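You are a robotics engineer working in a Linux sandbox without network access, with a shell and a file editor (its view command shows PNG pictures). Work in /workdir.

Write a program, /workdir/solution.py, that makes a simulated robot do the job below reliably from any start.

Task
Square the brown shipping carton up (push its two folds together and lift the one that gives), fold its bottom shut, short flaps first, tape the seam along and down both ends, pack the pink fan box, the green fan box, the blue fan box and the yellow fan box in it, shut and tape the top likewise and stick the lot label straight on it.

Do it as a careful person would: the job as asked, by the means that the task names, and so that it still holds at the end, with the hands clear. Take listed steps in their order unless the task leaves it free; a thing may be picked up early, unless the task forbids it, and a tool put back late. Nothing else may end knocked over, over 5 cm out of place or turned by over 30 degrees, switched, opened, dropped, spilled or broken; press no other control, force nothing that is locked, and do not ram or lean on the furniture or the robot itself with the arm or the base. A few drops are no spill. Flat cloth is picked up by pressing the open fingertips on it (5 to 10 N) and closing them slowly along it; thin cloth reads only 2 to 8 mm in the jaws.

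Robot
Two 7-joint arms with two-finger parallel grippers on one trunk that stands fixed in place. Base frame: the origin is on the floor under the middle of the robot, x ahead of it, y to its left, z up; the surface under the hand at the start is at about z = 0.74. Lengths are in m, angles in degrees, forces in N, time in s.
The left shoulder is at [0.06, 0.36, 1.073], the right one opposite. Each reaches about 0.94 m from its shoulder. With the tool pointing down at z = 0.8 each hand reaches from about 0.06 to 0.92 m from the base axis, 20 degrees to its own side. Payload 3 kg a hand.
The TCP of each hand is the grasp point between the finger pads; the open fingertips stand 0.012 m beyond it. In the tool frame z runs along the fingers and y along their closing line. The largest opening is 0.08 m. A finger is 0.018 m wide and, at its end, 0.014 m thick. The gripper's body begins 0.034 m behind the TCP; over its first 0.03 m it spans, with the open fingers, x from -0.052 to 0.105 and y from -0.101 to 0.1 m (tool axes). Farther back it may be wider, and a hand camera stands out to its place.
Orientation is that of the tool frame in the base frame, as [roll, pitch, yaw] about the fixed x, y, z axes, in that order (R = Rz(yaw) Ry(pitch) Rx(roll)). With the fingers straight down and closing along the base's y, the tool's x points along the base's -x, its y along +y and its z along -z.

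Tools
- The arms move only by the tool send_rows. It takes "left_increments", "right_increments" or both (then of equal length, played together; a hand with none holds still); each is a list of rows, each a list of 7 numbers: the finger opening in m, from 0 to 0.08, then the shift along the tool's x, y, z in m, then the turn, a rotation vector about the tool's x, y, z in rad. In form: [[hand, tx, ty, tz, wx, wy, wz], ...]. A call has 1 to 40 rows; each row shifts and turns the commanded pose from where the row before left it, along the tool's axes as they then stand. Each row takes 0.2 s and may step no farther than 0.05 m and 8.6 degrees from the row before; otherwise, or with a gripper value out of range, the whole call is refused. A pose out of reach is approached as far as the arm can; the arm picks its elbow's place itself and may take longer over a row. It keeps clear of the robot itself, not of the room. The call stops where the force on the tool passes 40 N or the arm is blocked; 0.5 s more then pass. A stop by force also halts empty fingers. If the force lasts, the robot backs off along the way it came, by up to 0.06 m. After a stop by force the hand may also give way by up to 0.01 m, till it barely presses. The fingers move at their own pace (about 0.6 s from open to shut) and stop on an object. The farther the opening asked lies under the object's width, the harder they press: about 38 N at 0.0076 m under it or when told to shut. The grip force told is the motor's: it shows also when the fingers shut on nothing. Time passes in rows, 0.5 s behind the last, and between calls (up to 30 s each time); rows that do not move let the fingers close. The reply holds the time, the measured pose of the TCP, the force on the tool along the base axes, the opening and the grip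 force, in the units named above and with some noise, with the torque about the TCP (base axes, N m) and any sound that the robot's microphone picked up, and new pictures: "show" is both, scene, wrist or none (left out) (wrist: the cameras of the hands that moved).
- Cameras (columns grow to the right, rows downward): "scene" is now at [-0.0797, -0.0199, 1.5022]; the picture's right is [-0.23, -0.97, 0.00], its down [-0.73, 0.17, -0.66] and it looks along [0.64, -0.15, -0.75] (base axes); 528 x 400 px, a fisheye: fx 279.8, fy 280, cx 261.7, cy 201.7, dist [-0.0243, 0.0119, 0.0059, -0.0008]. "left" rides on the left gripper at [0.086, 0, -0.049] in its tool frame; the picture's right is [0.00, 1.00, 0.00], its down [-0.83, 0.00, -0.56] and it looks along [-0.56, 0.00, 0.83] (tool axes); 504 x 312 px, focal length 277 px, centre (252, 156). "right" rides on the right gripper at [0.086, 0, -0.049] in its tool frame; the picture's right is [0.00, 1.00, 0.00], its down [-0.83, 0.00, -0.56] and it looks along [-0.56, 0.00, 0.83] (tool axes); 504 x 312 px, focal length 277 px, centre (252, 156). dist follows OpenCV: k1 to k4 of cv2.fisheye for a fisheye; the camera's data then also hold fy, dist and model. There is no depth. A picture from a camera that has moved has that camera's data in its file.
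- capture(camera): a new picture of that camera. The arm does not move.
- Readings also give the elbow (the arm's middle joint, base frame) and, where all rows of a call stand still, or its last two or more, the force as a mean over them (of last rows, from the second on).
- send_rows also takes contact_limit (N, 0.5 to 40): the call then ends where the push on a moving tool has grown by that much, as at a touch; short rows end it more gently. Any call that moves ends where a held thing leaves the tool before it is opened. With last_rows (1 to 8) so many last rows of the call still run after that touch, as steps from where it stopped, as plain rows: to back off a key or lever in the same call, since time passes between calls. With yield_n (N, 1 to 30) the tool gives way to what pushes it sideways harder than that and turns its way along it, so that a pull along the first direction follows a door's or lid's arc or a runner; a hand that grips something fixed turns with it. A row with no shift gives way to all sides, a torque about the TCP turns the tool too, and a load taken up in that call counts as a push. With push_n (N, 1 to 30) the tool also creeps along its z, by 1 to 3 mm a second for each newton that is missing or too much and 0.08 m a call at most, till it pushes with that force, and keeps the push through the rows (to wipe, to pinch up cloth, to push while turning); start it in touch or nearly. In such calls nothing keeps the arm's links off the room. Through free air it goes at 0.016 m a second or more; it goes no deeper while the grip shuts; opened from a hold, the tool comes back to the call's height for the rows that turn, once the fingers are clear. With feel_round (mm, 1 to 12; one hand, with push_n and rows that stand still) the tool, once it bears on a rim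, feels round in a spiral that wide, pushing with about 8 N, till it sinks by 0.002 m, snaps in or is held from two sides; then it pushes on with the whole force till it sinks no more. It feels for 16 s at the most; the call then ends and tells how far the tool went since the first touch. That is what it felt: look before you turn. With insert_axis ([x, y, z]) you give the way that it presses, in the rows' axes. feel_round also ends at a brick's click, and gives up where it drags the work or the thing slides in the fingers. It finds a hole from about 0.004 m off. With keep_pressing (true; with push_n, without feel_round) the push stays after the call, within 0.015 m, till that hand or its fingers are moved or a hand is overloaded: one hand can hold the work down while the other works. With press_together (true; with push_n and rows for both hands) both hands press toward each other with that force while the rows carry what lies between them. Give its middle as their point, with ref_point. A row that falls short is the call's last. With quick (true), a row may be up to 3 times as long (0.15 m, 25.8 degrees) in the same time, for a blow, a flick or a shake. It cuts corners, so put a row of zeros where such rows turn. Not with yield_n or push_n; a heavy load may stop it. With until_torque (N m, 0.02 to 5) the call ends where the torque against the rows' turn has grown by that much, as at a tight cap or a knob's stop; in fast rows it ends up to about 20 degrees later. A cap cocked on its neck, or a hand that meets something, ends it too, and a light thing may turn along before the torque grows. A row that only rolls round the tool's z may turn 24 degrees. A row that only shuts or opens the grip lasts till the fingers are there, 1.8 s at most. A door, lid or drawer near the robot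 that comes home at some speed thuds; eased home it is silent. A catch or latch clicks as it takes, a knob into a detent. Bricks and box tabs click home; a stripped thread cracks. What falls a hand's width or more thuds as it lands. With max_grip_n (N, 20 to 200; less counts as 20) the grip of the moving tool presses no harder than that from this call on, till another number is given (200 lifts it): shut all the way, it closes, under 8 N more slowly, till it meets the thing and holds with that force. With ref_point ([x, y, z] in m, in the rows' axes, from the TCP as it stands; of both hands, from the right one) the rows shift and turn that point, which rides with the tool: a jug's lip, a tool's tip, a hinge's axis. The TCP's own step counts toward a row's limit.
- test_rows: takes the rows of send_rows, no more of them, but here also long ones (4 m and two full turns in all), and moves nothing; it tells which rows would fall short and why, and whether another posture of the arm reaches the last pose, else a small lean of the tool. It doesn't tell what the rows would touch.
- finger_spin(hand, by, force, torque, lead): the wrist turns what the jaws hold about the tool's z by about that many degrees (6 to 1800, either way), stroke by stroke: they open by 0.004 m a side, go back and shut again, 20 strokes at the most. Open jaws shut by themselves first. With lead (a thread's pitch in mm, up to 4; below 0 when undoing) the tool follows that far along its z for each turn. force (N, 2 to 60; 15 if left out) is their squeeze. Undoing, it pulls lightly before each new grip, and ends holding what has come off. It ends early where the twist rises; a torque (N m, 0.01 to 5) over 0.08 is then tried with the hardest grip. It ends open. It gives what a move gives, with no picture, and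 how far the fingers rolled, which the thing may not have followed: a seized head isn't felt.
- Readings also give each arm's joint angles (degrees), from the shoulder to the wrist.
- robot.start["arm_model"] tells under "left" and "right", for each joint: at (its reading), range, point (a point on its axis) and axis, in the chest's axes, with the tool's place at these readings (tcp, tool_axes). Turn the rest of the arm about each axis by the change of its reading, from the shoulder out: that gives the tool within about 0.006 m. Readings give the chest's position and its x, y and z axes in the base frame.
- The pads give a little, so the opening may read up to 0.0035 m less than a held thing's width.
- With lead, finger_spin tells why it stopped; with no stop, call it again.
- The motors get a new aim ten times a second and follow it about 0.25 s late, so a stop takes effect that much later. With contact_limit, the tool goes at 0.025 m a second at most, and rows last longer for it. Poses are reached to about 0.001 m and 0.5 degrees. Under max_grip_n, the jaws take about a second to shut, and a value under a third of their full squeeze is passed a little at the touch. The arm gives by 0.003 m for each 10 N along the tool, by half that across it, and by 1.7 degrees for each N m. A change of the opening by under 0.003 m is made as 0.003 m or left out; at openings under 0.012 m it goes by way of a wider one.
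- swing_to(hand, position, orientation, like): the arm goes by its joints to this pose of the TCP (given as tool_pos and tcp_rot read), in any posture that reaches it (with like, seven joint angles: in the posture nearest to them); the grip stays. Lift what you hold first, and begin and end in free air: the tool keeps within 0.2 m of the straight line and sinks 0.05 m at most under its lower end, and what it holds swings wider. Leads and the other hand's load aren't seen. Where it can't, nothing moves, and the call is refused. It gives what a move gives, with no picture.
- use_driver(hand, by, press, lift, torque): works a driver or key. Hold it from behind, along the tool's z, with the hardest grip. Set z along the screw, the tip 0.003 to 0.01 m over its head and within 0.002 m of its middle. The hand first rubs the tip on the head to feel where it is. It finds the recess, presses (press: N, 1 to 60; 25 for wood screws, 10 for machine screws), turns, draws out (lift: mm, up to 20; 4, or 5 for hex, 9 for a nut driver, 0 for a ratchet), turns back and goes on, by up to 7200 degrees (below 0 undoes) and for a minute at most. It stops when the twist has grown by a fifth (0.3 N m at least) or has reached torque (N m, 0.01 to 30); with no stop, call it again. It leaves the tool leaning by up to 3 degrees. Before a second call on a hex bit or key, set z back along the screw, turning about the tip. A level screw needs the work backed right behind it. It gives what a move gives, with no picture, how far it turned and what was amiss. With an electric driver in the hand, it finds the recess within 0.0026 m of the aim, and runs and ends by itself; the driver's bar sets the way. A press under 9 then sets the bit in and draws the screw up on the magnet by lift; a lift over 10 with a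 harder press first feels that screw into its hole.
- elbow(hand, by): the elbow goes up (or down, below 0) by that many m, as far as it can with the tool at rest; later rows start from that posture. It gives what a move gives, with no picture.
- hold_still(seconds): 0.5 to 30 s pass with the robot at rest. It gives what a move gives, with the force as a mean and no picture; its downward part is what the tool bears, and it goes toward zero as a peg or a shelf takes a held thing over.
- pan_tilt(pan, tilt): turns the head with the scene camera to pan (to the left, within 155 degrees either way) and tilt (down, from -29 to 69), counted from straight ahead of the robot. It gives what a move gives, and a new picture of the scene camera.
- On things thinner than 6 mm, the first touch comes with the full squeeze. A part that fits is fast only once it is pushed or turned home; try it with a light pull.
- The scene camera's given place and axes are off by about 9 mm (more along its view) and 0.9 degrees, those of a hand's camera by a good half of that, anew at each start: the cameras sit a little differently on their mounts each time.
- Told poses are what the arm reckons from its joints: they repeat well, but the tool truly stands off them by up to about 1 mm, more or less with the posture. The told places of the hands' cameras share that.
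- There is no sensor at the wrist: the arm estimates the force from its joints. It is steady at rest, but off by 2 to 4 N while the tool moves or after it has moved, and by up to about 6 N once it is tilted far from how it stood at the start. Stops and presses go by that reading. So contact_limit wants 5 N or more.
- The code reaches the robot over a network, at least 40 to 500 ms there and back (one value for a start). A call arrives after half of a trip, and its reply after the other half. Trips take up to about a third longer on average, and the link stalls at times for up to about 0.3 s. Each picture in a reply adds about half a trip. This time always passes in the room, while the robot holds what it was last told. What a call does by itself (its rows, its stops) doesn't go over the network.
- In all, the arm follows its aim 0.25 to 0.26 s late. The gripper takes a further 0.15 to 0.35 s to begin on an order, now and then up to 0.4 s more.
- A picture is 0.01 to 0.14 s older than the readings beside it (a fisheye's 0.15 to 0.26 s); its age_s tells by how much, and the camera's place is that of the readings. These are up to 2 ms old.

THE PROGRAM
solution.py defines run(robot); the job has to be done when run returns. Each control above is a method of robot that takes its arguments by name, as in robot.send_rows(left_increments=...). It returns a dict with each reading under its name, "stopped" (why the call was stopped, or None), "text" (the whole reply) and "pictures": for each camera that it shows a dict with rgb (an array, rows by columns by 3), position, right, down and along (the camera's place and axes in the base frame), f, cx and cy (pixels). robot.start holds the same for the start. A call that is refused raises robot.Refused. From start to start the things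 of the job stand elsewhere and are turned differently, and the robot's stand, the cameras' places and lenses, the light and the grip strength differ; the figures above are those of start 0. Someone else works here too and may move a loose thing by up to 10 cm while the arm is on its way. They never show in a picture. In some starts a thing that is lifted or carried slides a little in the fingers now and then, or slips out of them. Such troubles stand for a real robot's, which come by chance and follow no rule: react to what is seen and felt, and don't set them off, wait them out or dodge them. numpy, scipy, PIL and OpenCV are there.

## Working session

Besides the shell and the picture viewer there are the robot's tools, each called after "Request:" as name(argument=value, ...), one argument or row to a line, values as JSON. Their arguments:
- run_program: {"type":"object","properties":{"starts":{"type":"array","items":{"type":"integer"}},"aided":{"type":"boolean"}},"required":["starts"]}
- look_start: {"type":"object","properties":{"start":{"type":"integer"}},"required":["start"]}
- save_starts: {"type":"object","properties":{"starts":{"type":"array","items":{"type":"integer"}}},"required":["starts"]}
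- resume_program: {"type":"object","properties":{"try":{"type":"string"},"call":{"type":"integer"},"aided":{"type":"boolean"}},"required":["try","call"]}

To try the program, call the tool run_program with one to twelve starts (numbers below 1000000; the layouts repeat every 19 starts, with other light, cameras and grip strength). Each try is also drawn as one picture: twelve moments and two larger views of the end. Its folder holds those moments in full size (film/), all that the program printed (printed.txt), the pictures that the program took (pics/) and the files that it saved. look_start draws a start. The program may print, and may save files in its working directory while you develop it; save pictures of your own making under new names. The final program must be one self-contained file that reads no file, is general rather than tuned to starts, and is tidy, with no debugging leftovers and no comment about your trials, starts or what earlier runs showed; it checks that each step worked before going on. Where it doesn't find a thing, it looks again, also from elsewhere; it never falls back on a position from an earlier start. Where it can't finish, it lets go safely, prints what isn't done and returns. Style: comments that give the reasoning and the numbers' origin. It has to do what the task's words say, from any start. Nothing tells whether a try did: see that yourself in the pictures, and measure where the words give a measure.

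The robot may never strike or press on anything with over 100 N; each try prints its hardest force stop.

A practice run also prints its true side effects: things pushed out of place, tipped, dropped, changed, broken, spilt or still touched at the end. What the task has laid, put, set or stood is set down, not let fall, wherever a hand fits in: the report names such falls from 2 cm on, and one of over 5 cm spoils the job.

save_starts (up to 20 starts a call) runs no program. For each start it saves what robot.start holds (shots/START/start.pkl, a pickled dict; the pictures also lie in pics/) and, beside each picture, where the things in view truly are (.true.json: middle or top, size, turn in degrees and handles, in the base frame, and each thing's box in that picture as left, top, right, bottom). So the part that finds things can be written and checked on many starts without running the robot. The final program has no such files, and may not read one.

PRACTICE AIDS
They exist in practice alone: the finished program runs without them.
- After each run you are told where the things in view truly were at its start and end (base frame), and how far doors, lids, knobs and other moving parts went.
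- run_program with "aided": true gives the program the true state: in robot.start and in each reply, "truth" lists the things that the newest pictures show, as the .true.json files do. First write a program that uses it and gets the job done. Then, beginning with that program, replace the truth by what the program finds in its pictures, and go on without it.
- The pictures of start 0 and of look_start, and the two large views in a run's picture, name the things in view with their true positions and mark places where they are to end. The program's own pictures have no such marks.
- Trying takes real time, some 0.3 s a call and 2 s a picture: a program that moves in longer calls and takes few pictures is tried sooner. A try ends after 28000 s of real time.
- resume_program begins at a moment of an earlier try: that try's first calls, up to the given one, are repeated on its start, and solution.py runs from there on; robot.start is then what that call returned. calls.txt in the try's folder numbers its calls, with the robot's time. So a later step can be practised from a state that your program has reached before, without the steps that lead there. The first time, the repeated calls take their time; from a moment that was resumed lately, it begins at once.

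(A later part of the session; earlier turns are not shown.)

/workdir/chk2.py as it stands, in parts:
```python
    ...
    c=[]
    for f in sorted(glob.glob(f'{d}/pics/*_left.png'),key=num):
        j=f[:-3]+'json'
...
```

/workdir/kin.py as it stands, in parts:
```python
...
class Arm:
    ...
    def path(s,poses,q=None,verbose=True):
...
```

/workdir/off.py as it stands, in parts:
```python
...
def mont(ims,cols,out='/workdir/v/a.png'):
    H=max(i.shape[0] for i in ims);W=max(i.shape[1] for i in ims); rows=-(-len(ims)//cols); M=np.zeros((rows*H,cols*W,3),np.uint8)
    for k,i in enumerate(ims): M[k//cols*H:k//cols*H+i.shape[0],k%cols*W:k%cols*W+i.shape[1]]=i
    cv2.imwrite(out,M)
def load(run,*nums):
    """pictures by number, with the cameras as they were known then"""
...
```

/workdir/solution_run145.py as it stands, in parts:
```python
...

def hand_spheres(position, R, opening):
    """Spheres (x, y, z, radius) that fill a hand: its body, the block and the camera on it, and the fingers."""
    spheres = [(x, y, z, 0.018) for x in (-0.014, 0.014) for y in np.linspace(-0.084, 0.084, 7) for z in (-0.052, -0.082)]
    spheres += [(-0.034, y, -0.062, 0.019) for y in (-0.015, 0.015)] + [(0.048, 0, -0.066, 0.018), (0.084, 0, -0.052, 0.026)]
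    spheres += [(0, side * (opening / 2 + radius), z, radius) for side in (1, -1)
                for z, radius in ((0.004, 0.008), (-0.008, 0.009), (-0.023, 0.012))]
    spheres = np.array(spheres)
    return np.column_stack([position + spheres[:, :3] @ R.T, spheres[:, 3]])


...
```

Request:
run_program(
  starts=[1012,1013,1014,1015,1016,1017,1018,1019,1020,1021,1022,1023],
  aided=false,
)

```text
start 1012: the program ran to its end; ended at 1345 s after 645 calls; force stops 0; side effects: none; picture: runs/145_start1012/film.png
truly, at the start (base frame, m): brown shipping carton middle [0.683, -0.137, 0.742], turned -107.0 degrees; pink fan box middle [0.56, 0.051, 0.759], turned -16.0 degrees; brown shipping carton inside top [0.64, -0.124, 0.828], turned -107.0 degrees; green fan box middle [0.669, 0.16, 0.759], turned 3.0 degrees; blue fan box middle [0.653, 0.298, 0.759], turned -6.0 degrees; yellow fan box middle [0.814, 0.331, 0.759], turned -134.0 degrees; lot label middle [0.814, 0.098, 0.815], turned -79.0 degrees; brown shipping carton back bottom flap middle [0.543, -0.272, 0.752], turned to 0.0 degrees (shut 90.0, open 0.0); brown shipping carton front bottom flap middle [0.593, -0.109, 0.742], turned to 0.0 degrees (shut 90.0, open 0.0); brown shipping carton back wall middle [0.632, -0.3, 0.752], turned to 178.0 degrees (shut 90.0, open 0.0); brown shipping carton left bottom flap middle [0.608, -0.077, 0.749], turned to 0.0 degrees (shut 90.0, open 0.0); brown shipping carton left wall middle [0.693, -0.104, 0.749], turned to 2.0 degrees (shut 90.0, open 0.0); brown shipping carton back top flap middle [0.722, -0.327, 0.752], turned to 0.0 degrees (shut 90.0, open 0.0); label feeder middle [0.839, 0.103, 0.777], turned -79.0 degrees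; brown shipping carton front top flap middle [0.773, -0.165, 0.742], turned to 0.0 degrees (shut 90.0, open 0.0); brown shipping carton left top flap middle [0.779, -0.131, 0.749], turned to 0.0 degrees (shut 90.0, open 0.0)
truly, at the end (base frame, m): brown shipping carton middle [0.675, -0.199, 0.792], turned -97.0 degrees; lot label middle [0.632, -0.202, 0.845], turned 173.0 degrees
truly, parts that move: brown shipping carton back bottom flap turns from 90 (shut) to 0 (open) degrees: 0 at the start, 0 to 90.4 on the way, 90 at the end; brown shipping carton front bottom flap turns from 90 (shut) to 0 (open) degrees: 0 at the start, 0 to 90.3 on the way, 90.1 at the end; brown shipping carton back wall turns from 90 (shut) to 0 (open) degrees: 178 at the start, 46.6 to 178 on the way, 91.6 at the end; brown shipping carton left bottom flap turns from 90 (shut) to 0 (open) degrees: 0 at the start, 0 to 149.6 on the way, 89.8 at the end; brown shipping carton left wall turns from 90 (shut) to 0 (open) degrees: 2 at the start, 2 to 133.4 on the way, 88.4 at the end; brown shipping carton back top flap turns from 90 (shut) to 0 (open) degrees: 0 at the start, 0 to 90.3 on the way, 90.2 at the end; brown shipping carton front top flap turns from 90 (shut) to 0 (open) degrees: 0 at the start, 0 to 90.3 on the way, 90.2 at the end; brown shipping carton left top flap turns from 90 (shut) to 0 (open) degrees: 0 at the start, 0 to 92.8 on the way, 89.9 at the end

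start 1013: the program ran to its end; ended at 1510 s after 698 calls; force stops 0; side effects: none; picture: runs/145_start1013/film.png
truly, at the start (base frame, m): brown shipping carton middle [0.674, -0.175, 0.742], turned -61.0 degrees; pink fan box middle [0.647, 0.043, 0.759], turned 21.0 degrees; brown shipping carton inside top [0.636, -0.197, 0.828], turned -61.0 degrees; green fan box middle [0.615, 0.167, 0.759], turned 146.0 degrees; blue fan box middle [0.621, 0.346, 0.759], turned 123.0 degrees; yellow fan box middle [0.858, 0.215, 0.759], turned -4.0 degrees; lot label middle [0.799, 0.08, 0.815], turned -115.0 degrees; brown shipping carton left bottom flap middle [0.579, -0.188, 0.749], turned to 0.0 degrees (shut 90.0, open 0.0); brown shipping carton front bottom flap middle [0.593, -0.221, 0.742], turned to 0.0 degrees (shut 90.0, open 0.0); brown shipping carton left wall middle [0.657, -0.144, 0.749], turned to 2.0 degrees (shut 90.0, open 0.0); label feeder middle [0.823, 0.069, 0.777], turned -115.0 degrees; brown shipping carton left top flap middle [0.736, -0.1, 0.749], turned to 0.0 degrees (shut 90.0, open 0.0); brown shipping carton back bottom flap middle [0.676, -0.369, 0.752], turned to 0.0 degrees (shut 90.0, open 0.0); brown shipping carton front top flap middle [0.756, -0.129, 0.742], turned to 0.0 degrees (shut 90.0, open 0.0); brown shipping carton back wall middle [0.758, -0.323, 0.752], turned to 178.0 degrees (shut 90.0, open 0.0)
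truly, at the end (base frame, m): brown shipping carton middle [0.687, -0.175, 0.792], turned -97.0 degrees; lot label middle [0.641, -0.172, 0.845], turned 172.0 degrees
truly, parts that move: brown shipping carton left bottom flap turns from 90 (shut) to 0 (open) degrees: 0 at the start, 0 to 149.7 on the way, 89.7 at the end; brown shipping carton front bottom flap turns from 90 (shut) to 0 (open) degrees: 0 at the start, 0 to 90.3 on the way, 90.1 at the end; brown shipping carton left wall turns from 90 (shut) to 0 (open) degrees: 2 at the start, 2 to 133.7 on the way, 88.5 at the end; brown shipping carton left top flap turns from 90 (shut) to 0 (open) degrees: 0 at the start, 0 to 94.3 on the way, 89.9 at the end; brown shipping carton back bottom flap turns from 90 (shut) to 0 (open) degrees: 0 at the start, 0 to 90.3 on the way, 90 at the end; brown shipping carton front top flap turns from 90 (shut) to 0 (open) degrees: 0 at the start, 0 to 90.3 on the way, 90.2 at the end; brown shipping carton back wall turns from 90 (shut) to 0 (open) degrees: 178 at the start, 46.3 to 178 on the way, 91.5 at the end; brown shipping carton back top flap turns from 90 (shut) to 0 (open) degrees: 0 at the start, 0 to 90.3 on the way, 90.2 at the end

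start 1014: the program ran to its end; ended at 3524 s after 1710 calls; force stops 1, the hardest at 40 N; side effects: none; picture: runs/145_start1014/film.png
truly, at the start (base frame, m): brown shipping carton middle [0.562, -0.307, 0.742], turned -83.0 degrees; pink fan box middle [0.53, -0.119, 0.759], turned 0.0 degrees; brown shipping carton inside top [0.517, -0.312, 0.828], turned -83.0 degrees; green fan box middle [0.544, 0.019, 0.759], turned -157.0 degrees; blue fan box middle [0.561, 0.169, 0.759], turned -159.0 degrees; yellow fan box middle [0.765, 0.082, 0.759], turned -47.0 degrees; lot label middle [0.745, -0.101, 0.815], turned -64.0 degrees; brown shipping carton front bottom flap middle [0.468, -0.318, 0.742], turned to 0.0 degrees (shut 90.0, open 0.0); brown shipping carton left bottom flap middle [0.468, -0.283, 0.749], turned to 0.0 degrees (shut 90.0, open 0.0); brown shipping carton left wall middle [0.558, -0.272, 0.749], turned to 2.0 degrees (shut 90.0, open 0.0); brown shipping carton back bottom flap middle [0.488, -0.487, 0.752], turned to 0.0 degrees (shut 90.0, open 0.0); brown shipping carton back wall middle [0.581, -0.476, 0.752], turned to 178.0 degrees (shut 90.0, open 0.0); label feeder middle [0.768, -0.09, 0.777], turned -64.0 degrees; brown shipping carton left top flap middle [0.647, -0.262, 0.749], turned to 0.0 degrees (shut 90.0, open 0.0); brown shipping carton front top flap middle [0.655, -0.296, 0.742], turned to 0.0 degrees (shut 90.0, open 0.0); brown shipping carton back top flap middle [0.675, -0.465, 0.752], turned to 0.0 degrees (shut 90.0, open 0.0)
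truly, at the end (base frame, m): brown shipping carton middle [0.458, -0.177, 0.876], turned -105.0 degrees; pink fan box middle [0.751, 0.231, 0.759], turned -1.0 degrees; green fan box middle [0.419, 0.022, 0.759], turned -90.0 degrees; blue fan box middle [0.561, 0.169, 0.759], turned -159.0 degrees; yellow fan box middle [0.765, 0.082, 0.759], turned -47.0 degrees; lot label middle [0.745, -0.101, 0.815], turned -64.0 degrees; brown shipping carton right wall middle [0.511, -0.318, 0.876], turned to 89.2 degrees (shut 90.0, open 0.0); brown shipping carton right bottom flap middle [0.522, -0.277, 0.922], turned to 91.9 degrees (shut 90.0, open 0.0)
truly, parts that move: brown shipping carton front bottom flap turns from 90 (shut) to 0 (open) degrees: 0 at the start, 0 to 78.7 on the way, 45.7 at the end; brown shipping carton left bottom flap turns from 90 (shut) to 0 (open) degrees: 0 at the start, 0 to 151.4 on the way, 92.2 at the end; brown shipping carton left wall turns from 90 (shut) to 0 (open) degrees: 2 at the start, 2 to 134.4 on the way, 89.2 at the end; brown shipping carton back bottom flap turns from 90 (shut) to 0 (open) degrees: 0 at the start, 0 to 79.6 on the way, 46.4 at the end; brown shipping carton back wall turns from 90 (shut) to 0 (open) degrees: 178 at the start, 45.6 to 178 on the way, 90.8 at the end; brown shipping carton left top flap turns from 90 (shut) to 0 (open) degrees: 0 at the start, 0 to 0 on the way, 0 at the end; brown shipping carton front top flap turns from 90 (shut) to 0 (open) degrees: 0 at the start, 0 to 1.2 on the way, 0.8 at the end; brown shipping carton back top flap turns from 90 (shut) to 0 (open) degrees: 0 at the start, 0 to 1 on the way, 1 at the end
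Trying again because a move ended early (stopped in row 17 (right hand): the held thing left the tool; the commanded pose is now the measured one).
Trying again because a move ended early (stopped in row 4 (right hand): the force on the tool passed its limit at 40 N (the readings are from after the stop); the commanded pose is now the measured one).
Trying again because the tape gun could not be brought back.
Trying again because the tape gun could not be brought back.
Stopped because the tape gun could not be brought back. Not done: tape the bottom; lay it on its side; stand it upright; pack the pink fan box; pack the green fan box; pack the blue fan box; pack the yellow fan box; fold the short top flaps; fold the long top flaps; tape the top; stick the label on; clear the hands.

start 1015: the program ran to its end; ended at 1623 s after 792 calls; force stops 0; side effects: none; picture: runs/145_start1015/film.png
truly, at the start (base frame, m): brown shipping carton middle [0.637, -0.301, 0.742], turned -75.0 degrees; pink fan box middle [0.654, -0.112, 0.759], turned -179.0 degrees; brown shipping carton inside top [0.594, -0.313, 0.828], turned -75.0 degrees; green fan box middle [0.506, -0.037, 0.759], turned -13.0 degrees; blue fan box middle [0.622, 0.087, 0.759], turned -164.0 degrees; yellow fan box middle [0.821, 0.072, 0.759], turned -160.0 degrees; lot label middle [0.786, -0.105, 0.815], turned -74.0 degrees; brown shipping carton left bottom flap middle [0.541, -0.29, 0.749], turned to 0.0 degrees (shut 90.0, open 0.0); brown shipping carton front bottom flap middle [0.546, -0.325, 0.742], turned to 0.0 degrees (shut 90.0, open 0.0); brown shipping carton left wall middle [0.628, -0.267, 0.749], turned to 2.0 degrees (shut 90.0, open 0.0); brown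 shipping carton back bottom flap middle [0.589, -0.489, 0.752], turned to 0.0 degrees (shut 90.0, open 0.0); brown shipping carton left top flap middle [0.715, -0.245, 0.749], turned to 0.0 degrees (shut 90.0, open 0.0); brown shipping carton back wall middle [0.68, -0.466, 0.752], turned to 178.0 degrees (shut 90.0, open 0.0); brown shipping carton front top flap middle [0.728, -0.278, 0.742], turned to 0.0 degrees (shut 90.0, open 0.0); brown shipping carton back top flap middle [0.77, -0.442, 0.752], turned to 0.0 degrees (shut 90.0, open 0.0); label feeder middle [0.811, -0.097, 0.777], turned -74.0 degrees
truly, at the end (base frame, m): brown shipping carton middle [0.624, 0.021, 0.792], turned -117.0 degrees; lot label middle [0.58, 0.036, 0.845], turned 153.0 degrees; brown shipping carton left top flap middle [0.582, 0.129, 0.839], turned to 89.9 degrees (shut 90.0, open 0.0)
truly, parts that move: brown shipping carton left bottom flap turns from 90 (shut) to 0 (open) degrees: 0 at the start, 0 to 148.1 on the way, 89.8 at the end; brown shipping carton front bottom flap turns from 90 (shut) to 0 (open) degrees: 0 at the start, 0 to 90.3 on the way, 90.1 at the end; brown shipping carton left wall turns from 90 (shut) to 0 (open) degrees: 2 at the start, 2 to 134.7 on the way, 88.4 at the end; brown shipping carton back bottom flap turns from 90 (shut) to 0 (open) degrees: 0 at the start, 0 to 90.3 on the way, 90 at the end; brown shipping carton left top flap turns from 90 (shut) to 0 (open) degrees: 0 at the start, 0 to 92.4 on the way, 89.9 at the end; brown shipping carton back wall turns from 90 (shut) to 0 (open) degrees: 178 at the start, 45.3 to 178 on the way, 91.6 at the end; brown shipping carton front top flap turns from 90 (shut) to 0 (open) degrees: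 0 at the start, 0 to 90.3 on the way, 90.2 at the end; brown shipping carton back top flap turns from 90 (shut) to 0 (open) degrees: 0 at the start, 0 to 90.3 on the way, 90.2 at the end

start 1016: the program ran to its end; ended at 3032 s after 1446 calls; force stops 1, the hardest at 40 N; side effects: none; picture: runs/145_start1016/film.png
truly, at the start (base frame, m): brown shipping carton middle [0.595, -0.135, 0.742], turned -90.0 degrees; pink fan box middle [0.56, 0.065, 0.759], turned 0.0 degrees; brown shipping carton inside top [0.55, -0.135, 0.828], turned -90.0 degrees; green fan box middle [0.56, 0.143, 0.759], turned 2.0 degrees; blue fan box middle [0.563, 0.295, 0.759], turned -121.0 degrees; yellow fan box middle [0.692, 0.221, 0.759], turned 57.0 degrees; lot label middle [0.745, 0.08, 0.815], turned -90.0 degrees; brown shipping carton left wall middle [0.595, -0.1, 0.749], turned to 2.0 degrees (shut 90.0, open 0.0); brown shipping carton left top flap middle [0.685, -0.1, 0.749], turned to 0.0 degrees (shut 90.0, open 0.0); brown shipping carton front top flap middle [0.689, -0.135, 0.742], turned to 0.0 degrees (shut 90.0, open 0.0); brown shipping carton left bottom flap middle [0.505, -0.1, 0.749], turned to 0.0 degrees (shut 90.0, open 0.0); brown shipping carton front bottom flap middle [0.501, -0.135, 0.742], turned to 0.0 degrees (shut 90.0, open 0.0); brown shipping carton back wall middle [0.595, -0.305, 0.752], turned to 178.0 degrees (shut 90.0, open 0.0); brown shipping carton back top flap middle [0.689, -0.305, 0.752], turned to 0.0 degrees (shut 90.0, open 0.0); brown shipping carton back bottom flap middle [0.501, -0.305, 0.752], turned to 0.0 degrees (shut 90.0, open 0.0); label feeder middle [0.771, 0.08, 0.777],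 turned -90.0 degrees
truly, at the end (base frame, m): brown shipping carton middle [0.636, -0.202, 0.792], turned -95.0 degrees; lot label middle [0.591, -0.206, 0.845], turned 174.0 degrees
truly, parts that move: brown shipping carton left wall turns from 90 (shut) to 0 (open) degrees: 2 at the start, 2 to 134.3 on the way, 88.9 at the end; brown shipping carton left top flap turns from 90 (shut) to 0 (open) degrees: 0 at the start, 0 to 92.7 on the way, 89.9 at the end; brown shipping carton front top flap turns from 90 (shut) to 0 (open) degrees: 0 at the start, -0.1 to 90.3 on the way, 90.2 at the end; brown shipping carton left bottom flap turns from 90 (shut) to 0 (open) degrees: 0 at the start, 0 to 150.3 on the way, 89.8 at the end; brown shipping carton front bottom flap turns from 90 (shut) to 0 (open) degrees: 0 at the start, 0 to 90.4 on the way, 90.1 at the end; brown shipping carton back wall turns from 90 (shut) to 0 (open) degrees: 178 at the start, 45.7 to 178 on the way, 91.1 at the end; brown shipping carton back top flap turns from 90 (shut) to 0 (open) degrees: 0 at the start, 0 to 90.3 on the way, 90.2 at the end; brown shipping carton back bottom flap turns from 90 (shut) to 0 (open) degrees: 0 at the start, 0 to 90.4 on the way, 90.1 at the end
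Trying again because a move ended early (stopped in row 15 (right hand): the held thing left the tool; the commanded pose is now the measured one).
Trying again because a move ended early (stopped in row 11 (right hand): the force on the tool passed its limit at 40 N (the readings are from after the stop); the commanded pose is now the measured one).
Trying again because the tape gun has slipped out.
Trying again because the tape gun has slipped out.
Trying again because a move ended early (stopped in row 9 (right hand): the held thing left the tool; the commanded pose is now the measured one).
Trying again because the tape gun has slipped out.

start 1017: the program ran to its end; ended at 1555 s after 764 calls; force stops 0; side effects: none; picture: runs/145_start1017/film.png
truly, at the start (base frame, m): pink fan box middle [0.534, -0.033, 0.759], turned 8.0 degrees; brown shipping carton inside top [0.56, -0.258, 0.828], turned -100.0 degrees; green fan box middle [0.661, 0.0, 0.759], turned -80.0 degrees; blue fan box middle [0.557, 0.18, 0.759], turned 121.0 degrees; yellow fan box middle [0.754, 0.171, 0.759], turned -128.0 degrees; lot label middle [0.773, -0.068, 0.815], turned -107.0 degrees; brown shipping carton front bottom flap middle [0.511, -0.249, 0.742], turned to 0.0 degrees (shut 90.0, open 0.0); brown shipping carton left bottom flap middle [0.521, -0.215, 0.749], turned to 0.0 degrees (shut 90.0, open 0.0); brown shipping carton back bottom flap middle [0.483, -0.417, 0.752], turned to 0.0 degrees (shut 90.0, open 0.0); brown shipping carton left wall middle [0.61, -0.23, 0.749], turned to 2.0 degrees (shut 90.0, open 0.0); brown shipping carton back wall middle [0.576, -0.433, 0.752], turned to 178.0 degrees (shut 90.0, open 0.0);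 brown shipping carton left top flap middle [0.698, -0.245, 0.749], turned to 0.0 degrees (shut 90.0, open 0.0); brown shipping carton front top flap middle [0.696, -0.281, 0.742], turned to 0.0 degrees (shut 90.0, open 0.0); brown shipping carton back top flap middle [0.668, -0.448, 0.752], turned to 0.0 degrees (shut 90.0, open 0.0)
truly, at the end (base frame, m): brown shipping carton middle [0.65, -0.316, 0.792], turned -102.0 degrees; lot label middle [0.522, -0.293, 0.845], turned 167.0 degrees; brown shipping carton right top flap middle [0.548, -0.376, 0.839], turned to 89.9 degrees (shut 90.0, open 0.0); brown shipping carton right wall middle [0.539, -0.418, 0.792], turned to 88.8 degrees (shut 90.0, open 0.0)
truly, parts that move: brown shipping carton front bottom flap turns from 90 (shut) to 0 (open) degrees: 0 at the start, 0 to 90.4 on the way, 90.2 at the end; brown shipping carton left bottom flap turns from 90 (shut) to 0 (open) degrees: 0 at the start, 0 to 150.8 on the way, 89.8 at the end; brown shipping carton back bottom flap turns from 90 (shut) to 0 (open) degrees: 0 at the start, 0 to 90.4 on the way, 90.1 at the end; brown shipping carton left wall turns from 90 (shut) to 0 (open) degrees: 2 at the start, 2 to 133.6 on the way, 88.8 at the end; brown shipping carton back wall turns from 90 (shut) to 0 (open) degrees: 178 at the start, 46.4 to 178 on the way, 91.2 at the end; brown shipping carton left top flap turns from 90 (shut) to 0 (open) degrees: 0 at the start, 0 to 94.1 on the way, 89.9 at the end; brown shipping carton front top flap turns from 90 (shut) to 0 (open) degrees: 0 at the start, 0 to 90.3 on the way, 90.2 at the end; brown shipping carton back top flap turns from 90 (shut) to 0 (open) degrees: 0 at the start, -0.2 to 90.3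 on the way, 90.2 at the end

start 1018: the program ran to its end; ended at 3087 s after 1484 calls; force stops 0; side effects: none; picture: runs/145_start1018/film.png
truly, at the start (base frame, m): brown shipping carton middle [0.556, -0.142, 0.742], turned -73.0 degrees; pink fan box middle [0.527, 0.043, 0.759], turned 14.0 degrees; brown shipping carton inside top [0.513, -0.156, 0.829], turned -73.0 degrees; green fan box middle [0.533, 0.174, 0.759], turned -177.0 degrees; blue fan box middle [0.537, 0.272, 0.759], turned -157.0 degrees; yellow fan box middle [0.693, 0.315, 0.759], turned -75.0 degrees; lot label middle [0.727, 0.063, 0.815], turned -76.0 degrees; brown shipping carton left top flap middle [0.631, -0.082, 0.749], turned to 0.0 degrees (shut 90.0, open 0.0); brown shipping carton front top flap middle [0.645, -0.114, 0.742], turned to 0.0 degrees (shut 90.0, open 0.0); brown shipping carton left wall middle [0.545, -0.109, 0.749], turned to 2.0 degrees (shut 90.0, open 0.0); brown shipping carton back top flap middle [0.696, -0.276, 0.752], turned to 0.0 degrees (shut 90.0, open 0.0); brown shipping carton back wall middle [0.607, -0.304, 0.752], turned to 178.0 degrees (shut 90.0, open 0.0); brown shipping carton left bottom flap middle [0.459, -0.136, 0.749], turned to 0.0 degrees (shut 90.0, open 0.0); brown shipping carton front bottom flap middle [0.466, -0.17, 0.742], turned to 0.0 degrees (shut 90.0, open 0.0); brown shipping carton back bottom flap middle [0.517, -0.332, 0.752], turned to 0.0 degrees (shut 90.0, open 0.0); label feeder middle [0.753, 0.069, 0.777], turned -76.0 degrees
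truly, at the end (base frame, m): brown shipping carton middle [0.593, -0.243, 0.792], turned -97.0 degrees; lot label middle [0.549, -0.244, 0.845], turned 174.0 degrees; brown shipping carton right top flap middle [0.496, -0.312, 0.839], turned to 89.9 degrees (shut 90.0, open 0.0)
truly, parts that move: brown shipping carton left top flap turns from 90 (shut) to 0 (open) degrees: 0 at the start, 0 to 92.9 on the way, 89.9 at the end; brown shipping carton front top flap turns from 90 (shut) to 0 (open) degrees: 0 at the start, -1 to 90.3 on the way, 90.2 at the end; brown shipping carton left wall turns from 90 (shut) to 0 (open) degrees: 2 at the start, 2 to 135 on the way, 88.7 at the end; brown shipping carton back top flap turns from 90 (shut) to 0 (open) degrees: 0 at the start, -0.4 to 90.3 on the way, 90.2 at the end; brown shipping carton back wall turns from 90 (shut) to 0 (open) degrees: 178 at the start, 45 to 178 on the way, 91.3 at the end; brown shipping carton left bottom flap turns from 90 (shut) to 0 (open) degrees: 0 at the start, 0 to 149.4 on the way, 89.7 at the end; brown shipping carton front bottom flap turns from 90 (shut) to 0 (open) degrees: 0 at the start, 0 to 90.3 on the way, 90.1 at the end; brown shipping carton back bottom flap turns from 90 (shut) to 0 (open) degrees: 0 at the start, 0 to 90.3 on the way, 90 at the end
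Trying again because a move ended early (stopped in row 5 (right hand): the held thing left the tool; the commanded pose is now the measured one).
Trying again because a move ended early (stopped in row 10 (right hand): the held thing left the tool; the commanded pose is now the measured one).
Trying again because the tape gun has slipped out.
Trying again because the tape gun has slipped out.
Trying again because a move ended early (stopped in row 20 (right hand): the held thing left the tool; the commanded pose is now the measured one).

start 1019: the program ran to its end; ended at 1443 s after 664 calls; force stops 0; side effects: none; picture: runs/145_start1019/film.png
truly, at the start (base frame, m): pink fan box middle [0.439, 0.101, 0.759], turned 125.0 degrees; brown shipping carton inside top [0.43, -0.242, 0.828], turned -73.0 degrees; green fan box middle [0.473, -0.032, 0.759], turned -13.0 degrees; blue fan box middle [0.6, 0.217, 0.759], turned -1.0 degrees; yellow fan box middle [0.758, 0.126, 0.759], turned -173.0 degrees; lot label middle [0.706, -0.044, 0.815], turned -118.0 degrees; brown shipping carton left wall middle [0.463, -0.195, 0.749], turned to 2.0 degrees (shut 90.0, open 0.0); brown shipping carton left top flap middle [0.549, -0.168, 0.749], turned to 0.0 degrees (shut 90.0, open 0.0); brown shipping carton front top flap middle [0.563, -0.201, 0.742], turned to 0.0 degrees (shut 90.0, open 0.0); brown shipping carton left bottom flap middle [0.377, -0.222, 0.749], turned to 0.0 degrees (shut 90.0, open 0.0); brown shipping carton front bottom flap middle [0.383, -0.256, 0.742], turned to 0.0 degrees (shut 90.0, open 0.0); brown shipping carton back wall middle [0.523, -0.391, 0.752], turned to 178.0 degrees (shut 90.0, open 0.0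); brown shipping carton back top flap middle [0.613, -0.363, 0.752], turned to 0.0 degrees (shut 90.0, open 0.0); label feeder middle [0.729, -0.057, 0.777], turned -118.0 degrees; brown shipping carton back bottom flap middle [0.434, -0.419, 0.752], turned to 0.0 degrees (shut 90.0, open 0.0)
truly, at the end (base frame, m): brown shipping carton middle [0.6, -0.266, 0.792], turned -97.0 degrees; lot label middle [0.557, -0.266, 0.845], turned 173.0 degrees; brown shipping carton right top flap middle [0.503, -0.335, 0.839], turned to 89.9 degrees (shut 90.0, open 0.0); brown shipping carton right wall middle [0.499, -0.378, 0.792], turned to 88.3 degrees (shut 90.0, open 0.0)
truly, parts that move: brown shipping carton left wall turns from 90 (shut) to 0 (open) degrees: 2 at the start, 2 to 133.8 on the way, 88.3 at the end; brown shipping carton left top flap turns from 90 (shut) to 0 (open) degrees: 0 at the start, 0 to 95.5 on the way, 89.9 at the end; brown shipping carton front top flap turns from 90 (shut) to 0 (open) degrees: 0 at the start, 0 to 90.3 on the way, 90.2 at the end; brown shipping carton left bottom flap turns from 90 (shut) to 0 (open) degrees: 0 at the start, 0 to 150.3 on the way, 89.8 at the end; brown shipping carton front bottom flap turns from 90 (shut) to 0 (open) degrees: 0 at the start, 0 to 90.3 on the way, 90.1 at the end; brown shipping carton back wall turns from 90 (shut) to 0 (open) degrees: 178 at the start, 46.2 to 178 on the way, 91.7 at the end; brown shipping carton back top flap turns from 90 (shut) to 0 (open) degrees: 0 at the start, 0 to 90.3 on the way, 90.2 at the end; brown shipping carton back bottom flap turns from 90 (shut) to 0 (open) degrees: 0 at the start, 0 to 90.4 on the way, 90 at the end

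start 1020: the program ran to its end; ended at 1415 s after 681 calls; force stops 0; side effects: none; picture: runs/145_start1020/film.png
truly, at the start (base frame, m): pink fan box middle [0.484, 0.046, 0.759], turned 6.0 degrees; brown shipping carton inside top [0.551, -0.173, 0.828], turned -85.0 degrees; green fan box middle [0.468, 0.144, 0.759], turned -6.0 degrees; blue fan box middle [0.523, 0.286, 0.759], turned -111.0 degrees; yellow fan box middle [0.699, 0.214, 0.759], turned 10.0 degrees; lot label middle [0.683, 0.089, 0.815], turned -79.0 degrees; brown shipping carton left bottom flap middle [0.502, -0.142, 0.749], turned to 0.0 degrees (shut 90.0, open 0.0); brown shipping carton front bottom flap middle [0.501, -0.178, 0.742], turned to 0.0 degrees (shut 90.0, open 0.0); brown shipping carton left wall middle [0.592, -0.135, 0.749], turned to 2.0 degrees (shut 90.0, open 0.0); brown shipping carton back bottom flap middle [0.516, -0.347, 0.752], turned to 0.0 degrees (shut 90.0, open 0.0); brown shipping carton back wall middle [0.609, -0.339, 0.752], turned to 178.0 degrees (shut 90.0, open 0.0); brown shipping carton left top flap middle [0.682, -0.127, 0.749], turned to 0.0 degrees (shut 90.0, open 0.0); brown shipping carton front top flap middle [0.688, -0.162, 0.742], turned to 0.0 degrees (shut 90.0, open 0.0); label feeder middle [0.708, 0.094, 0.777], turned -79.0 degrees; brown shipping carton back top flap middle [0.703, -0.331, 0.752], turned to 0.0 degrees (shut 90.0, open 0.0); red tape gun middle [0.58, -0.566, 0.769], turned 10.0 degrees
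truly, at the end (base frame, m): brown shipping carton middle [0.577, -0.194, 0.792], turned -97.0 degrees; lot label middle [0.531, -0.195, 0.845], turned 173.0 degrees
truly, parts that move: brown shipping carton left bottom flap turns from 90 (shut) to 0 (open) degrees: 0 at the start, 0 to 150 on the way, 89.8 at the end; brown shipping carton front bottom flap turns from 90 (shut) to 0 (open) degrees: 0 at the start, 0 to 90.3 on the way, 90.1 at the end; brown shipping carton left wall turns from 90 (shut) to 0 (open) degrees: 2 at the start, 2 to 134.6 on the way, 88.1 at the end; brown shipping carton back bottom flap turns from 90 (shut) to 0 (open) degrees: 0 at the start, 0 to 90.4 on the way, 90 at the end; brown shipping carton back wall turns from 90 (shut) to 0 (open) degrees: 178 at the start, 45.4 to 178 on the way, 91.8 at the end; brown shipping carton left top flap turns from 90 (shut) to 0 (open) degrees: 0 at the start, 0 to 95.3 on the way, 89.9 at the end; brown shipping carton front top flap turns from 90 (shut) to 0 (open) degrees: 0 at the start, 0 to 90.3 on the way, 90.2 at the end; brown shipping carton back top flap turns from 90 (shut) to 0 (open) degrees: 0 at the start, -0.1 to 90.3 on the way, 90.2 at the end

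start 1021: the program ran to its end; ended at 1498 s after 622 calls; force stops 0; side effects: none; picture: runs/145_start1021/film.png
truly, at the start (base frame, m): pink fan box middle [0.593, 0.056, 0.759], turned 149.0 degrees; brown shipping carton inside top [0.55, -0.135, 0.828], turned -90.0 degrees; green fan box middle [0.796, 0.265, 0.759], turned -15.0 degrees; blue fan box middle [0.485, 0.261, 0.759], turned -62.0 degrees; yellow fan box middle [0.62, 0.31, 0.759], turned 162.0 degrees; lot label middle [0.745, 0.08, 0.815], turned -90.0 degrees; brown shipping carton left bottom flap middle [0.505, -0.1, 0.749], turned to 0.0 degrees (shut 90.0, open 0.0); brown shipping carton front bottom flap middle [0.501, -0.135, 0.742], turned to 0.0 degrees (shut 90.0, open 0.0); brown shipping carton left wall middle [0.595, -0.1, 0.749], turned to 2.0 degrees (shut 90.0, open 0.0); brown shipping carton back bottom flap middle [0.501, -0.305, 0.752], turned to 0.0 degrees (shut 90.0, open 0.0); brown shipping carton back wall middle [0.595, -0.305, 0.752], turned to 178.0 degrees (shut 90.0, open 0.0); brown shipping carton left top flap middle [0.685, -0.1, 0.749], turned to 0.0 degrees (shut 90.0, open 0.0); brown shipping carton front top flap middle [0.689, -0.135, 0.742], turned to 0.0 degrees (shut 90.0, open 0.0); label feeder middle [0.771, 0.08, 0.777], turned -90.0 degrees; brown shipping carton back top flap middle [0.689, -0.305, 0.752], turned to 0.0 degrees (shut 90.0, open 0.0)
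truly, at the end (base frame, m): brown shipping carton middle [0.629, -0.206, 0.792], turned -97.0 degrees; lot label middle [0.585, -0.213, 0.845], turned 173.0 degrees
truly, parts that move: brown shipping carton left bottom flap turns from 90 (shut) to 0 (open) degrees: 0 at the start, 0 to 149 on the way, 89.8 at the end; brown shipping carton front bottom flap turns from 90 (shut) to 0 (open) degrees: 0 at the start, 0 to 90.3 on the way, 90.1 at the end; brown shipping carton left wall turns from 90 (shut) to 0 (open) degrees: 2 at the start, 2 to 133.9 on the way, 87.9 at the end; brown shipping carton back bottom flap turns from 90 (shut) to 0 (open) degrees: 0 at the start, 0 to 90.3 on the way, 90 at the end; brown shipping carton back wall turns from 90 (shut) to 0 (open) degrees: 178 at the start, 46.1 to 178 on the way, 92.1 at the end; brown shipping carton left top flap turns from 90 (shut) to 0 (open) degrees: 0 at the start, 0 to 94 on the way, 89.9 at the end; brown shipping carton front top flap turns from 90 (shut) to 0 (open) degrees: 0 at the start, -0.3 to 90.3 on the way, 90.2 at the end; brown shipping carton back top flap turns from 90 (shut) to 0 (open) degrees: 0 at the start, 0 to 90.3 on the way, 90.2 at the end

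start 1022: the program ran to its end; ended at 1938 s after 755 calls; force stops 0; side effects: none; picture: runs/145_start1022/film.png
truly, at the start (base frame, m): brown shipping carton middle [0.591, -0.253, 0.742], turned -81.0 degrees; pink fan box middle [0.693, -0.043, 0.759], turned -171.0 degrees; brown shipping carton inside top [0.547, -0.259, 0.828], turned -81.0 degrees; green fan box middle [0.694, 0.048, 0.759], turned 1.0 degrees; blue fan box middle [0.597, 0.21, 0.759], turned 145.0 degrees; yellow fan box middle [0.845, 0.184, 0.759], turned 107.0 degrees; lot label middle [0.833, -0.04, 0.815], turned -94.0 degrees; brown shipping carton front bottom flap middle [0.499, -0.267, 0.742], turned to 0.0 degrees (shut 90.0, open 0.0); brown shipping carton left bottom flap middle [0.497, -0.232, 0.749], turned to 0.0 degrees (shut 90.0, open 0.0); brown shipping carton back bottom flap middle [0.525, -0.435, 0.752], turned to 0.0 degrees (shut 90.0, open 0.0); brown shipping carton left wall middle [0.586, -0.218, 0.749], turned to 2.0 degrees (shut 90.0, open 0.0); brown shipping carton back wall middle [0.617, -0.42, 0.752], turned to 178.0 degrees (shut 90.0, open 0.0); brown shipping carton front top flap middle [0.684, -0.238, 0.742], turned to 0.0 degrees (shut 90.0, open 0.0); brown shipping carton left top flap middle [0.675, -0.204, 0.749], turned to 0.0 degrees (shut 90.0, open 0.0); brown shipping carton back top flap middle [0.71, -0.406, 0.752], turned to 0.0 degrees (shut 90.0, open 0.0); red tape gun middle [0.722, -0.604, 0.769], turned 25.0 degrees
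truly, at the end (base frame, m): brown shipping carton middle [0.669, -0.301, 0.792], turned -98.0 degrees; lot label middle [0.541, -0.295, 0.845], turned 172.0 degrees; brown shipping carton right top flap middle [0.569, -0.369, 0.839], turned to 89.9 degrees (shut 90.0, open 0.0)
truly, parts that move: brown shipping carton front bottom flap turns from 90 (shut) to 0 (open) degrees: 0 at the start, 0 to 90.3 on the way, 90.1 at the end; brown shipping carton left bottom flap turns from 90 (shut) to 0 (open) degrees: 0 at the start, 0 to 152.5 on the way, 89.7 at the end; brown shipping carton back bottom flap turns from 90 (shut) to 0 (open) degrees: 0 at the start, 0 to 90.3 on the way, 90 at the end; brown shipping carton left wall turns from 90 (shut) to 0 (open) degrees: 2 at the start, 2 to 134.3 on the way, 87.8 at the end; brown shipping carton back wall turns from 90 (shut) to 0 (open) degrees: 178 at the start, 45.7 to 178 on the way, 92.2 at the end; brown shipping carton front top flap turns from 90 (shut) to 0 (open) degrees: 0 at the start, 0 to 90.3 on the way, 90.1 at the end; brown shipping carton left top flap turns from 90 (shut) to 0 (open) degrees: 0 at the start, 0 to 92.5 on the way, 89.9 at the end; brown shipping carton back top flap turns from 90 (shut) to 0 (open) degrees: 0 at the start, 0 to 90.3 on the way, 90.1 at the end
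Trying again because the tape does not stick.

start 1023: the program ran to its end; ended at 2040 s after 1009 calls; force stops 0; side effects: none; picture: runs/145_start1023/film.png
truly, at the start (base frame, m): pink fan box middle [0.431, 0.01, 0.759], turned -11.0 degrees; brown shipping carton inside top [0.451, -0.217, 0.828], turned -4.0 degrees; green fan box middle [0.467, 0.1, 0.759], turned 6.0 degrees; blue fan box middle [0.566, 0.188, 0.759], turned -166.0 degrees; yellow fan box middle [0.808, 0.133, 0.759], turned -78.0 degrees; lot label middle [0.616, 0.032, 0.815], turned -78.0 degrees; brown shipping carton back bottom flap middle [0.617, -0.278, 0.752], turned to 0.0 degrees (shut 90.0, open 0.0); leaflet middle [0.839, -0.327, 0.873], turned -98.0 degrees; brown shipping carton back wall middle [0.624, -0.184, 0.752], turned to 178.0 degrees (shut 90.0, open 0.0); label feeder middle [0.642, 0.037, 0.777], turned -78.0 degrees; brown shipping carton front bottom flap middle [0.448, -0.266, 0.742], turned to 0.0 degrees (shut 90.0, open 0.0); brown shipping carton back top flap middle [0.63, -0.091, 0.752], turned to 0.0 degrees (shut 90.0, open 0.0); brown shipping carton left bottom flap middle [0.413, -0.26, 0.749], turned to 0.0 degrees (shut 90.0, open 0.0); red tape gun middle [0.5, -0.541, 0.769], turned 9.0 degrees; brown shipping carton left wall middle [0.419, -0.17, 0.749], turned to 2.0 degrees (shut 90.0, open 0.0); brown shipping carton left top flap middle [0.426, -0.08, 0.749], turned to 0.0 degrees (shut 90.0, open 0.0)
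truly, at the end (base frame, m): brown shipping carton middle [0.515, -0.265, 0.792], turned -92.0 degrees; lot label middle [0.472, -0.27, 0.845], turned 178.0 degrees; brown shipping carton right top flap middle [0.424, -0.343, 0.839], turned to 89.9 degrees (shut 90.0, open 0.0); brown shipping carton right wall middle [0.424, -0.386, 0.792], turned to 88.6 degrees (shut 90.0, open 0.0); red tape gun middle [0.496, -0.546, 0.769], turned 9.0 degrees; brown shipping carton back top flap middle [0.384, -0.265, 0.843], turned to 90.2 degrees (shut 90.0, open 0.0)
truly, parts that move: brown shipping carton back bottom flap turns from 90 (shut) to 0 (open) degrees: 0 at the start, 0 to 90.4 on the way, 90.1 at the end; brown shipping carton back wall turns from 90 (shut) to 0 (open) degrees: 178 at the start, 46.1 to 178 on the way, 91.4 at the end; brown shipping carton front bottom flap turns from 90 (shut) to 0 (open) degrees: 0 at the start, 0 to 90.4 on the way, 90.1 at the end; brown shipping carton back top flap turns from 90 (shut) to 0 (open) degrees: 0 at the start, -0.1 to 90.3 on the way, 90.2 at the end; brown shipping carton left bottom flap turns from 90 (shut) to 0 (open) degrees: 0 at the start, 0 to 150.8 on the way, 89.8 at the end; brown shipping carton left wall turns from 90 (shut) to 0 (open) degrees: 2 at the start, 2 to 133.9 on the way, 88.6 at the end; brown shipping carton left top flap turns from 90 (shut) to 0 (open) degrees: 0 at the start, 0 to 90.9 on the way, 89.9 at the end; brown shipping carton front top flap turns from 90 (shut) to 0 (open) degrees: 0 at the start, 0 to 90.3 on the way, 90.2 at the end
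Trying again because a move ended early (stopped in row 6 (right hand): the held thing left the tool; the commanded pose is now the measured one).
```

```bash
cd /workdir; cmp solution.py solution_run145.py && echo same; cat > chk3.py <<'E'
import sys,os
from off import *
num=lambda f:int(os.path.basename(f).split('_')[0])
ims=[]
for d in sorted(glob.glob(f'runs/{sys.argv[1]}_start*')):
    if 'Stopped' in open(d+'/printed.txt').read(): continue
    L=sorted(glob.glob(f'{d}/pics/*_left.png'),key=num); Rr=sorted(glob.glob(f'{d}/pics/*_right.png'),key=num)
    c=[]
    for f in L:
        if not os.path.exists(f[:-3]+'json'): continue
        j=json.load(open(f[:-3]+'json'))
        if abs(j['position'][2]-1.069)<0.012 and abs(j['along'][2]+0.83)<0.03 and j['position'][1]<0.0: c.append(f)
    im=np.hstack([cv2.imread(c[-1])[:215,115:385],cv2.imread(L[-1])[:215,170:335],cv2.imread(Rr[-1])[:215,170:335]]).copy()
    cv2.putText(im,d[-4:],(3,205),0,0.5,(0,255,255),1); ims.append(im)
mont(ims,3)
E
python3 chk3.py 145; ls runs/145_start1014/pics | grep png | sort -n | sed 's/.png//;s/_scene/s/;s/_left/l/;s/_right/r/' | tr '\n' ' '
```

```text
same
000l 000r 000s 001s 007s 010l 015l 021l 029r 034r 039r 044s 049l 050s 052l 053s 069s 074l 075s 077l 078s 093s 098s 109s 110l 111r 116s 121s 131s 132l 133r 138s 142s 158s 159l 160r 164s 168s 181s 182l 183r 187s 198s 199l 200r 217s 218l 219r 225r 226s 228r 229s 240l 242s 256s 257l 258r 262s 263s 266l 270l 274l 281r 285r 289r 293s 296r 299r 302r 314s 315s 318l 322l 326l 332r 337r 341r 345s 348r 351r 354r 366s 367s 370l 374l 378l 384r 388r 393r 397s 400r 403r 406r 418s 419s 422l 426l 430l 436r 440r 444r 449s 452r 455r 458r 470s 471s 474l 478l 482l 488r 492r 496r 500s 503r 506r 509r 525s 526l 527r 531s 532s 535l 539l 543l 549r 553r 557r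 561s 564r 567r 570r 581s 582s 585l 589l 593l 599r 603r 607r 611s 614r 617r 620r 631s 632s 635l 639l 643l 649r 653r 657r 661s 664r 667r 670r 681s 682s 685l 689l 693l 699r 703r 707r 711s 714r 717r 720r 731s 732s 735l 739l 743l 749r 753r 757r 761s 764r 767r 770r 781s 782s 785l 789l 793l 799r 803r 807r 811s 814r 817r 820r 831s 832s 835l 839l 843l 849r 853r 857r 861s 864r 867r 870r 881s 882s 885l 889l 893l 899r 903r 907r 911s 914r 917r 920r 935s 936l 937r 941s 942s 945l 949l 953l 959r 963r 967r 971s 974r 977r 980r 991s 992s 995l 999l 1003l 1009r 1013r 1017r 1021s 1024r 1027r 1030r 1041s 1042s 1045l 1049l 1053l 1059r 1063r 1067r 1071s 1074r 1077r 1080r 1091s 1092s 1095l 1099l 1103l 1109r 1113r 1117r 1121s 1124r 1127r 1130r 1141s 1142s 1145l 1149l 1153l 1159r 1163r 1167r 1171s 1174r 1177r 1180r 1191s 1192s 1195l 1199l 1203l 1209r 1213r 1217r 1221s 1224r 1227r 1230r 1241s 1242s 1245l 1249l 1253l 1259r 1263r 1267r 1271s 1274r 1277r 1280r 1291s 1292s 1295l 1299l 1303l 1309r 1313r 1317r 1321s 1324r 1327r 1330r 1345s 1346l 1347r 1351s 1352s 1355l 1359l 1363l 1369r 1373r 1377r 1381s 1384r 1387r 1390r 1401s 1402s 1405l 1409l 1413l 1419r 1423r 1427r 1431s 1434r 1437r 1440r 1451s 1452s 1455l 1459l 1463l 1469r 1473r 1477r 1481s 1484r 1487r 1490r 1501s 1502s 1505l 1509l 1513l 1519r 1523r 1527r 1531s 1534r 1537r 1540r 1551s 1552s 1555l 1559l 1563l 1569r 1573r 1577r 1581s 1584r 1587r 1590r 1601s 1602s 1605l 1609l 1613l 1619r 1623r 1627r 1631s 1634r 1637r 1640r 1651s 1652s 1655l 1659l 1663l 1669r 1673r 1677r 1681s 1684r 1687r 1690r 1701s 1702s 1705l 1709l 1713l 1719r 1723r 1727r 1731s 1734r 1737r 1740r 
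```

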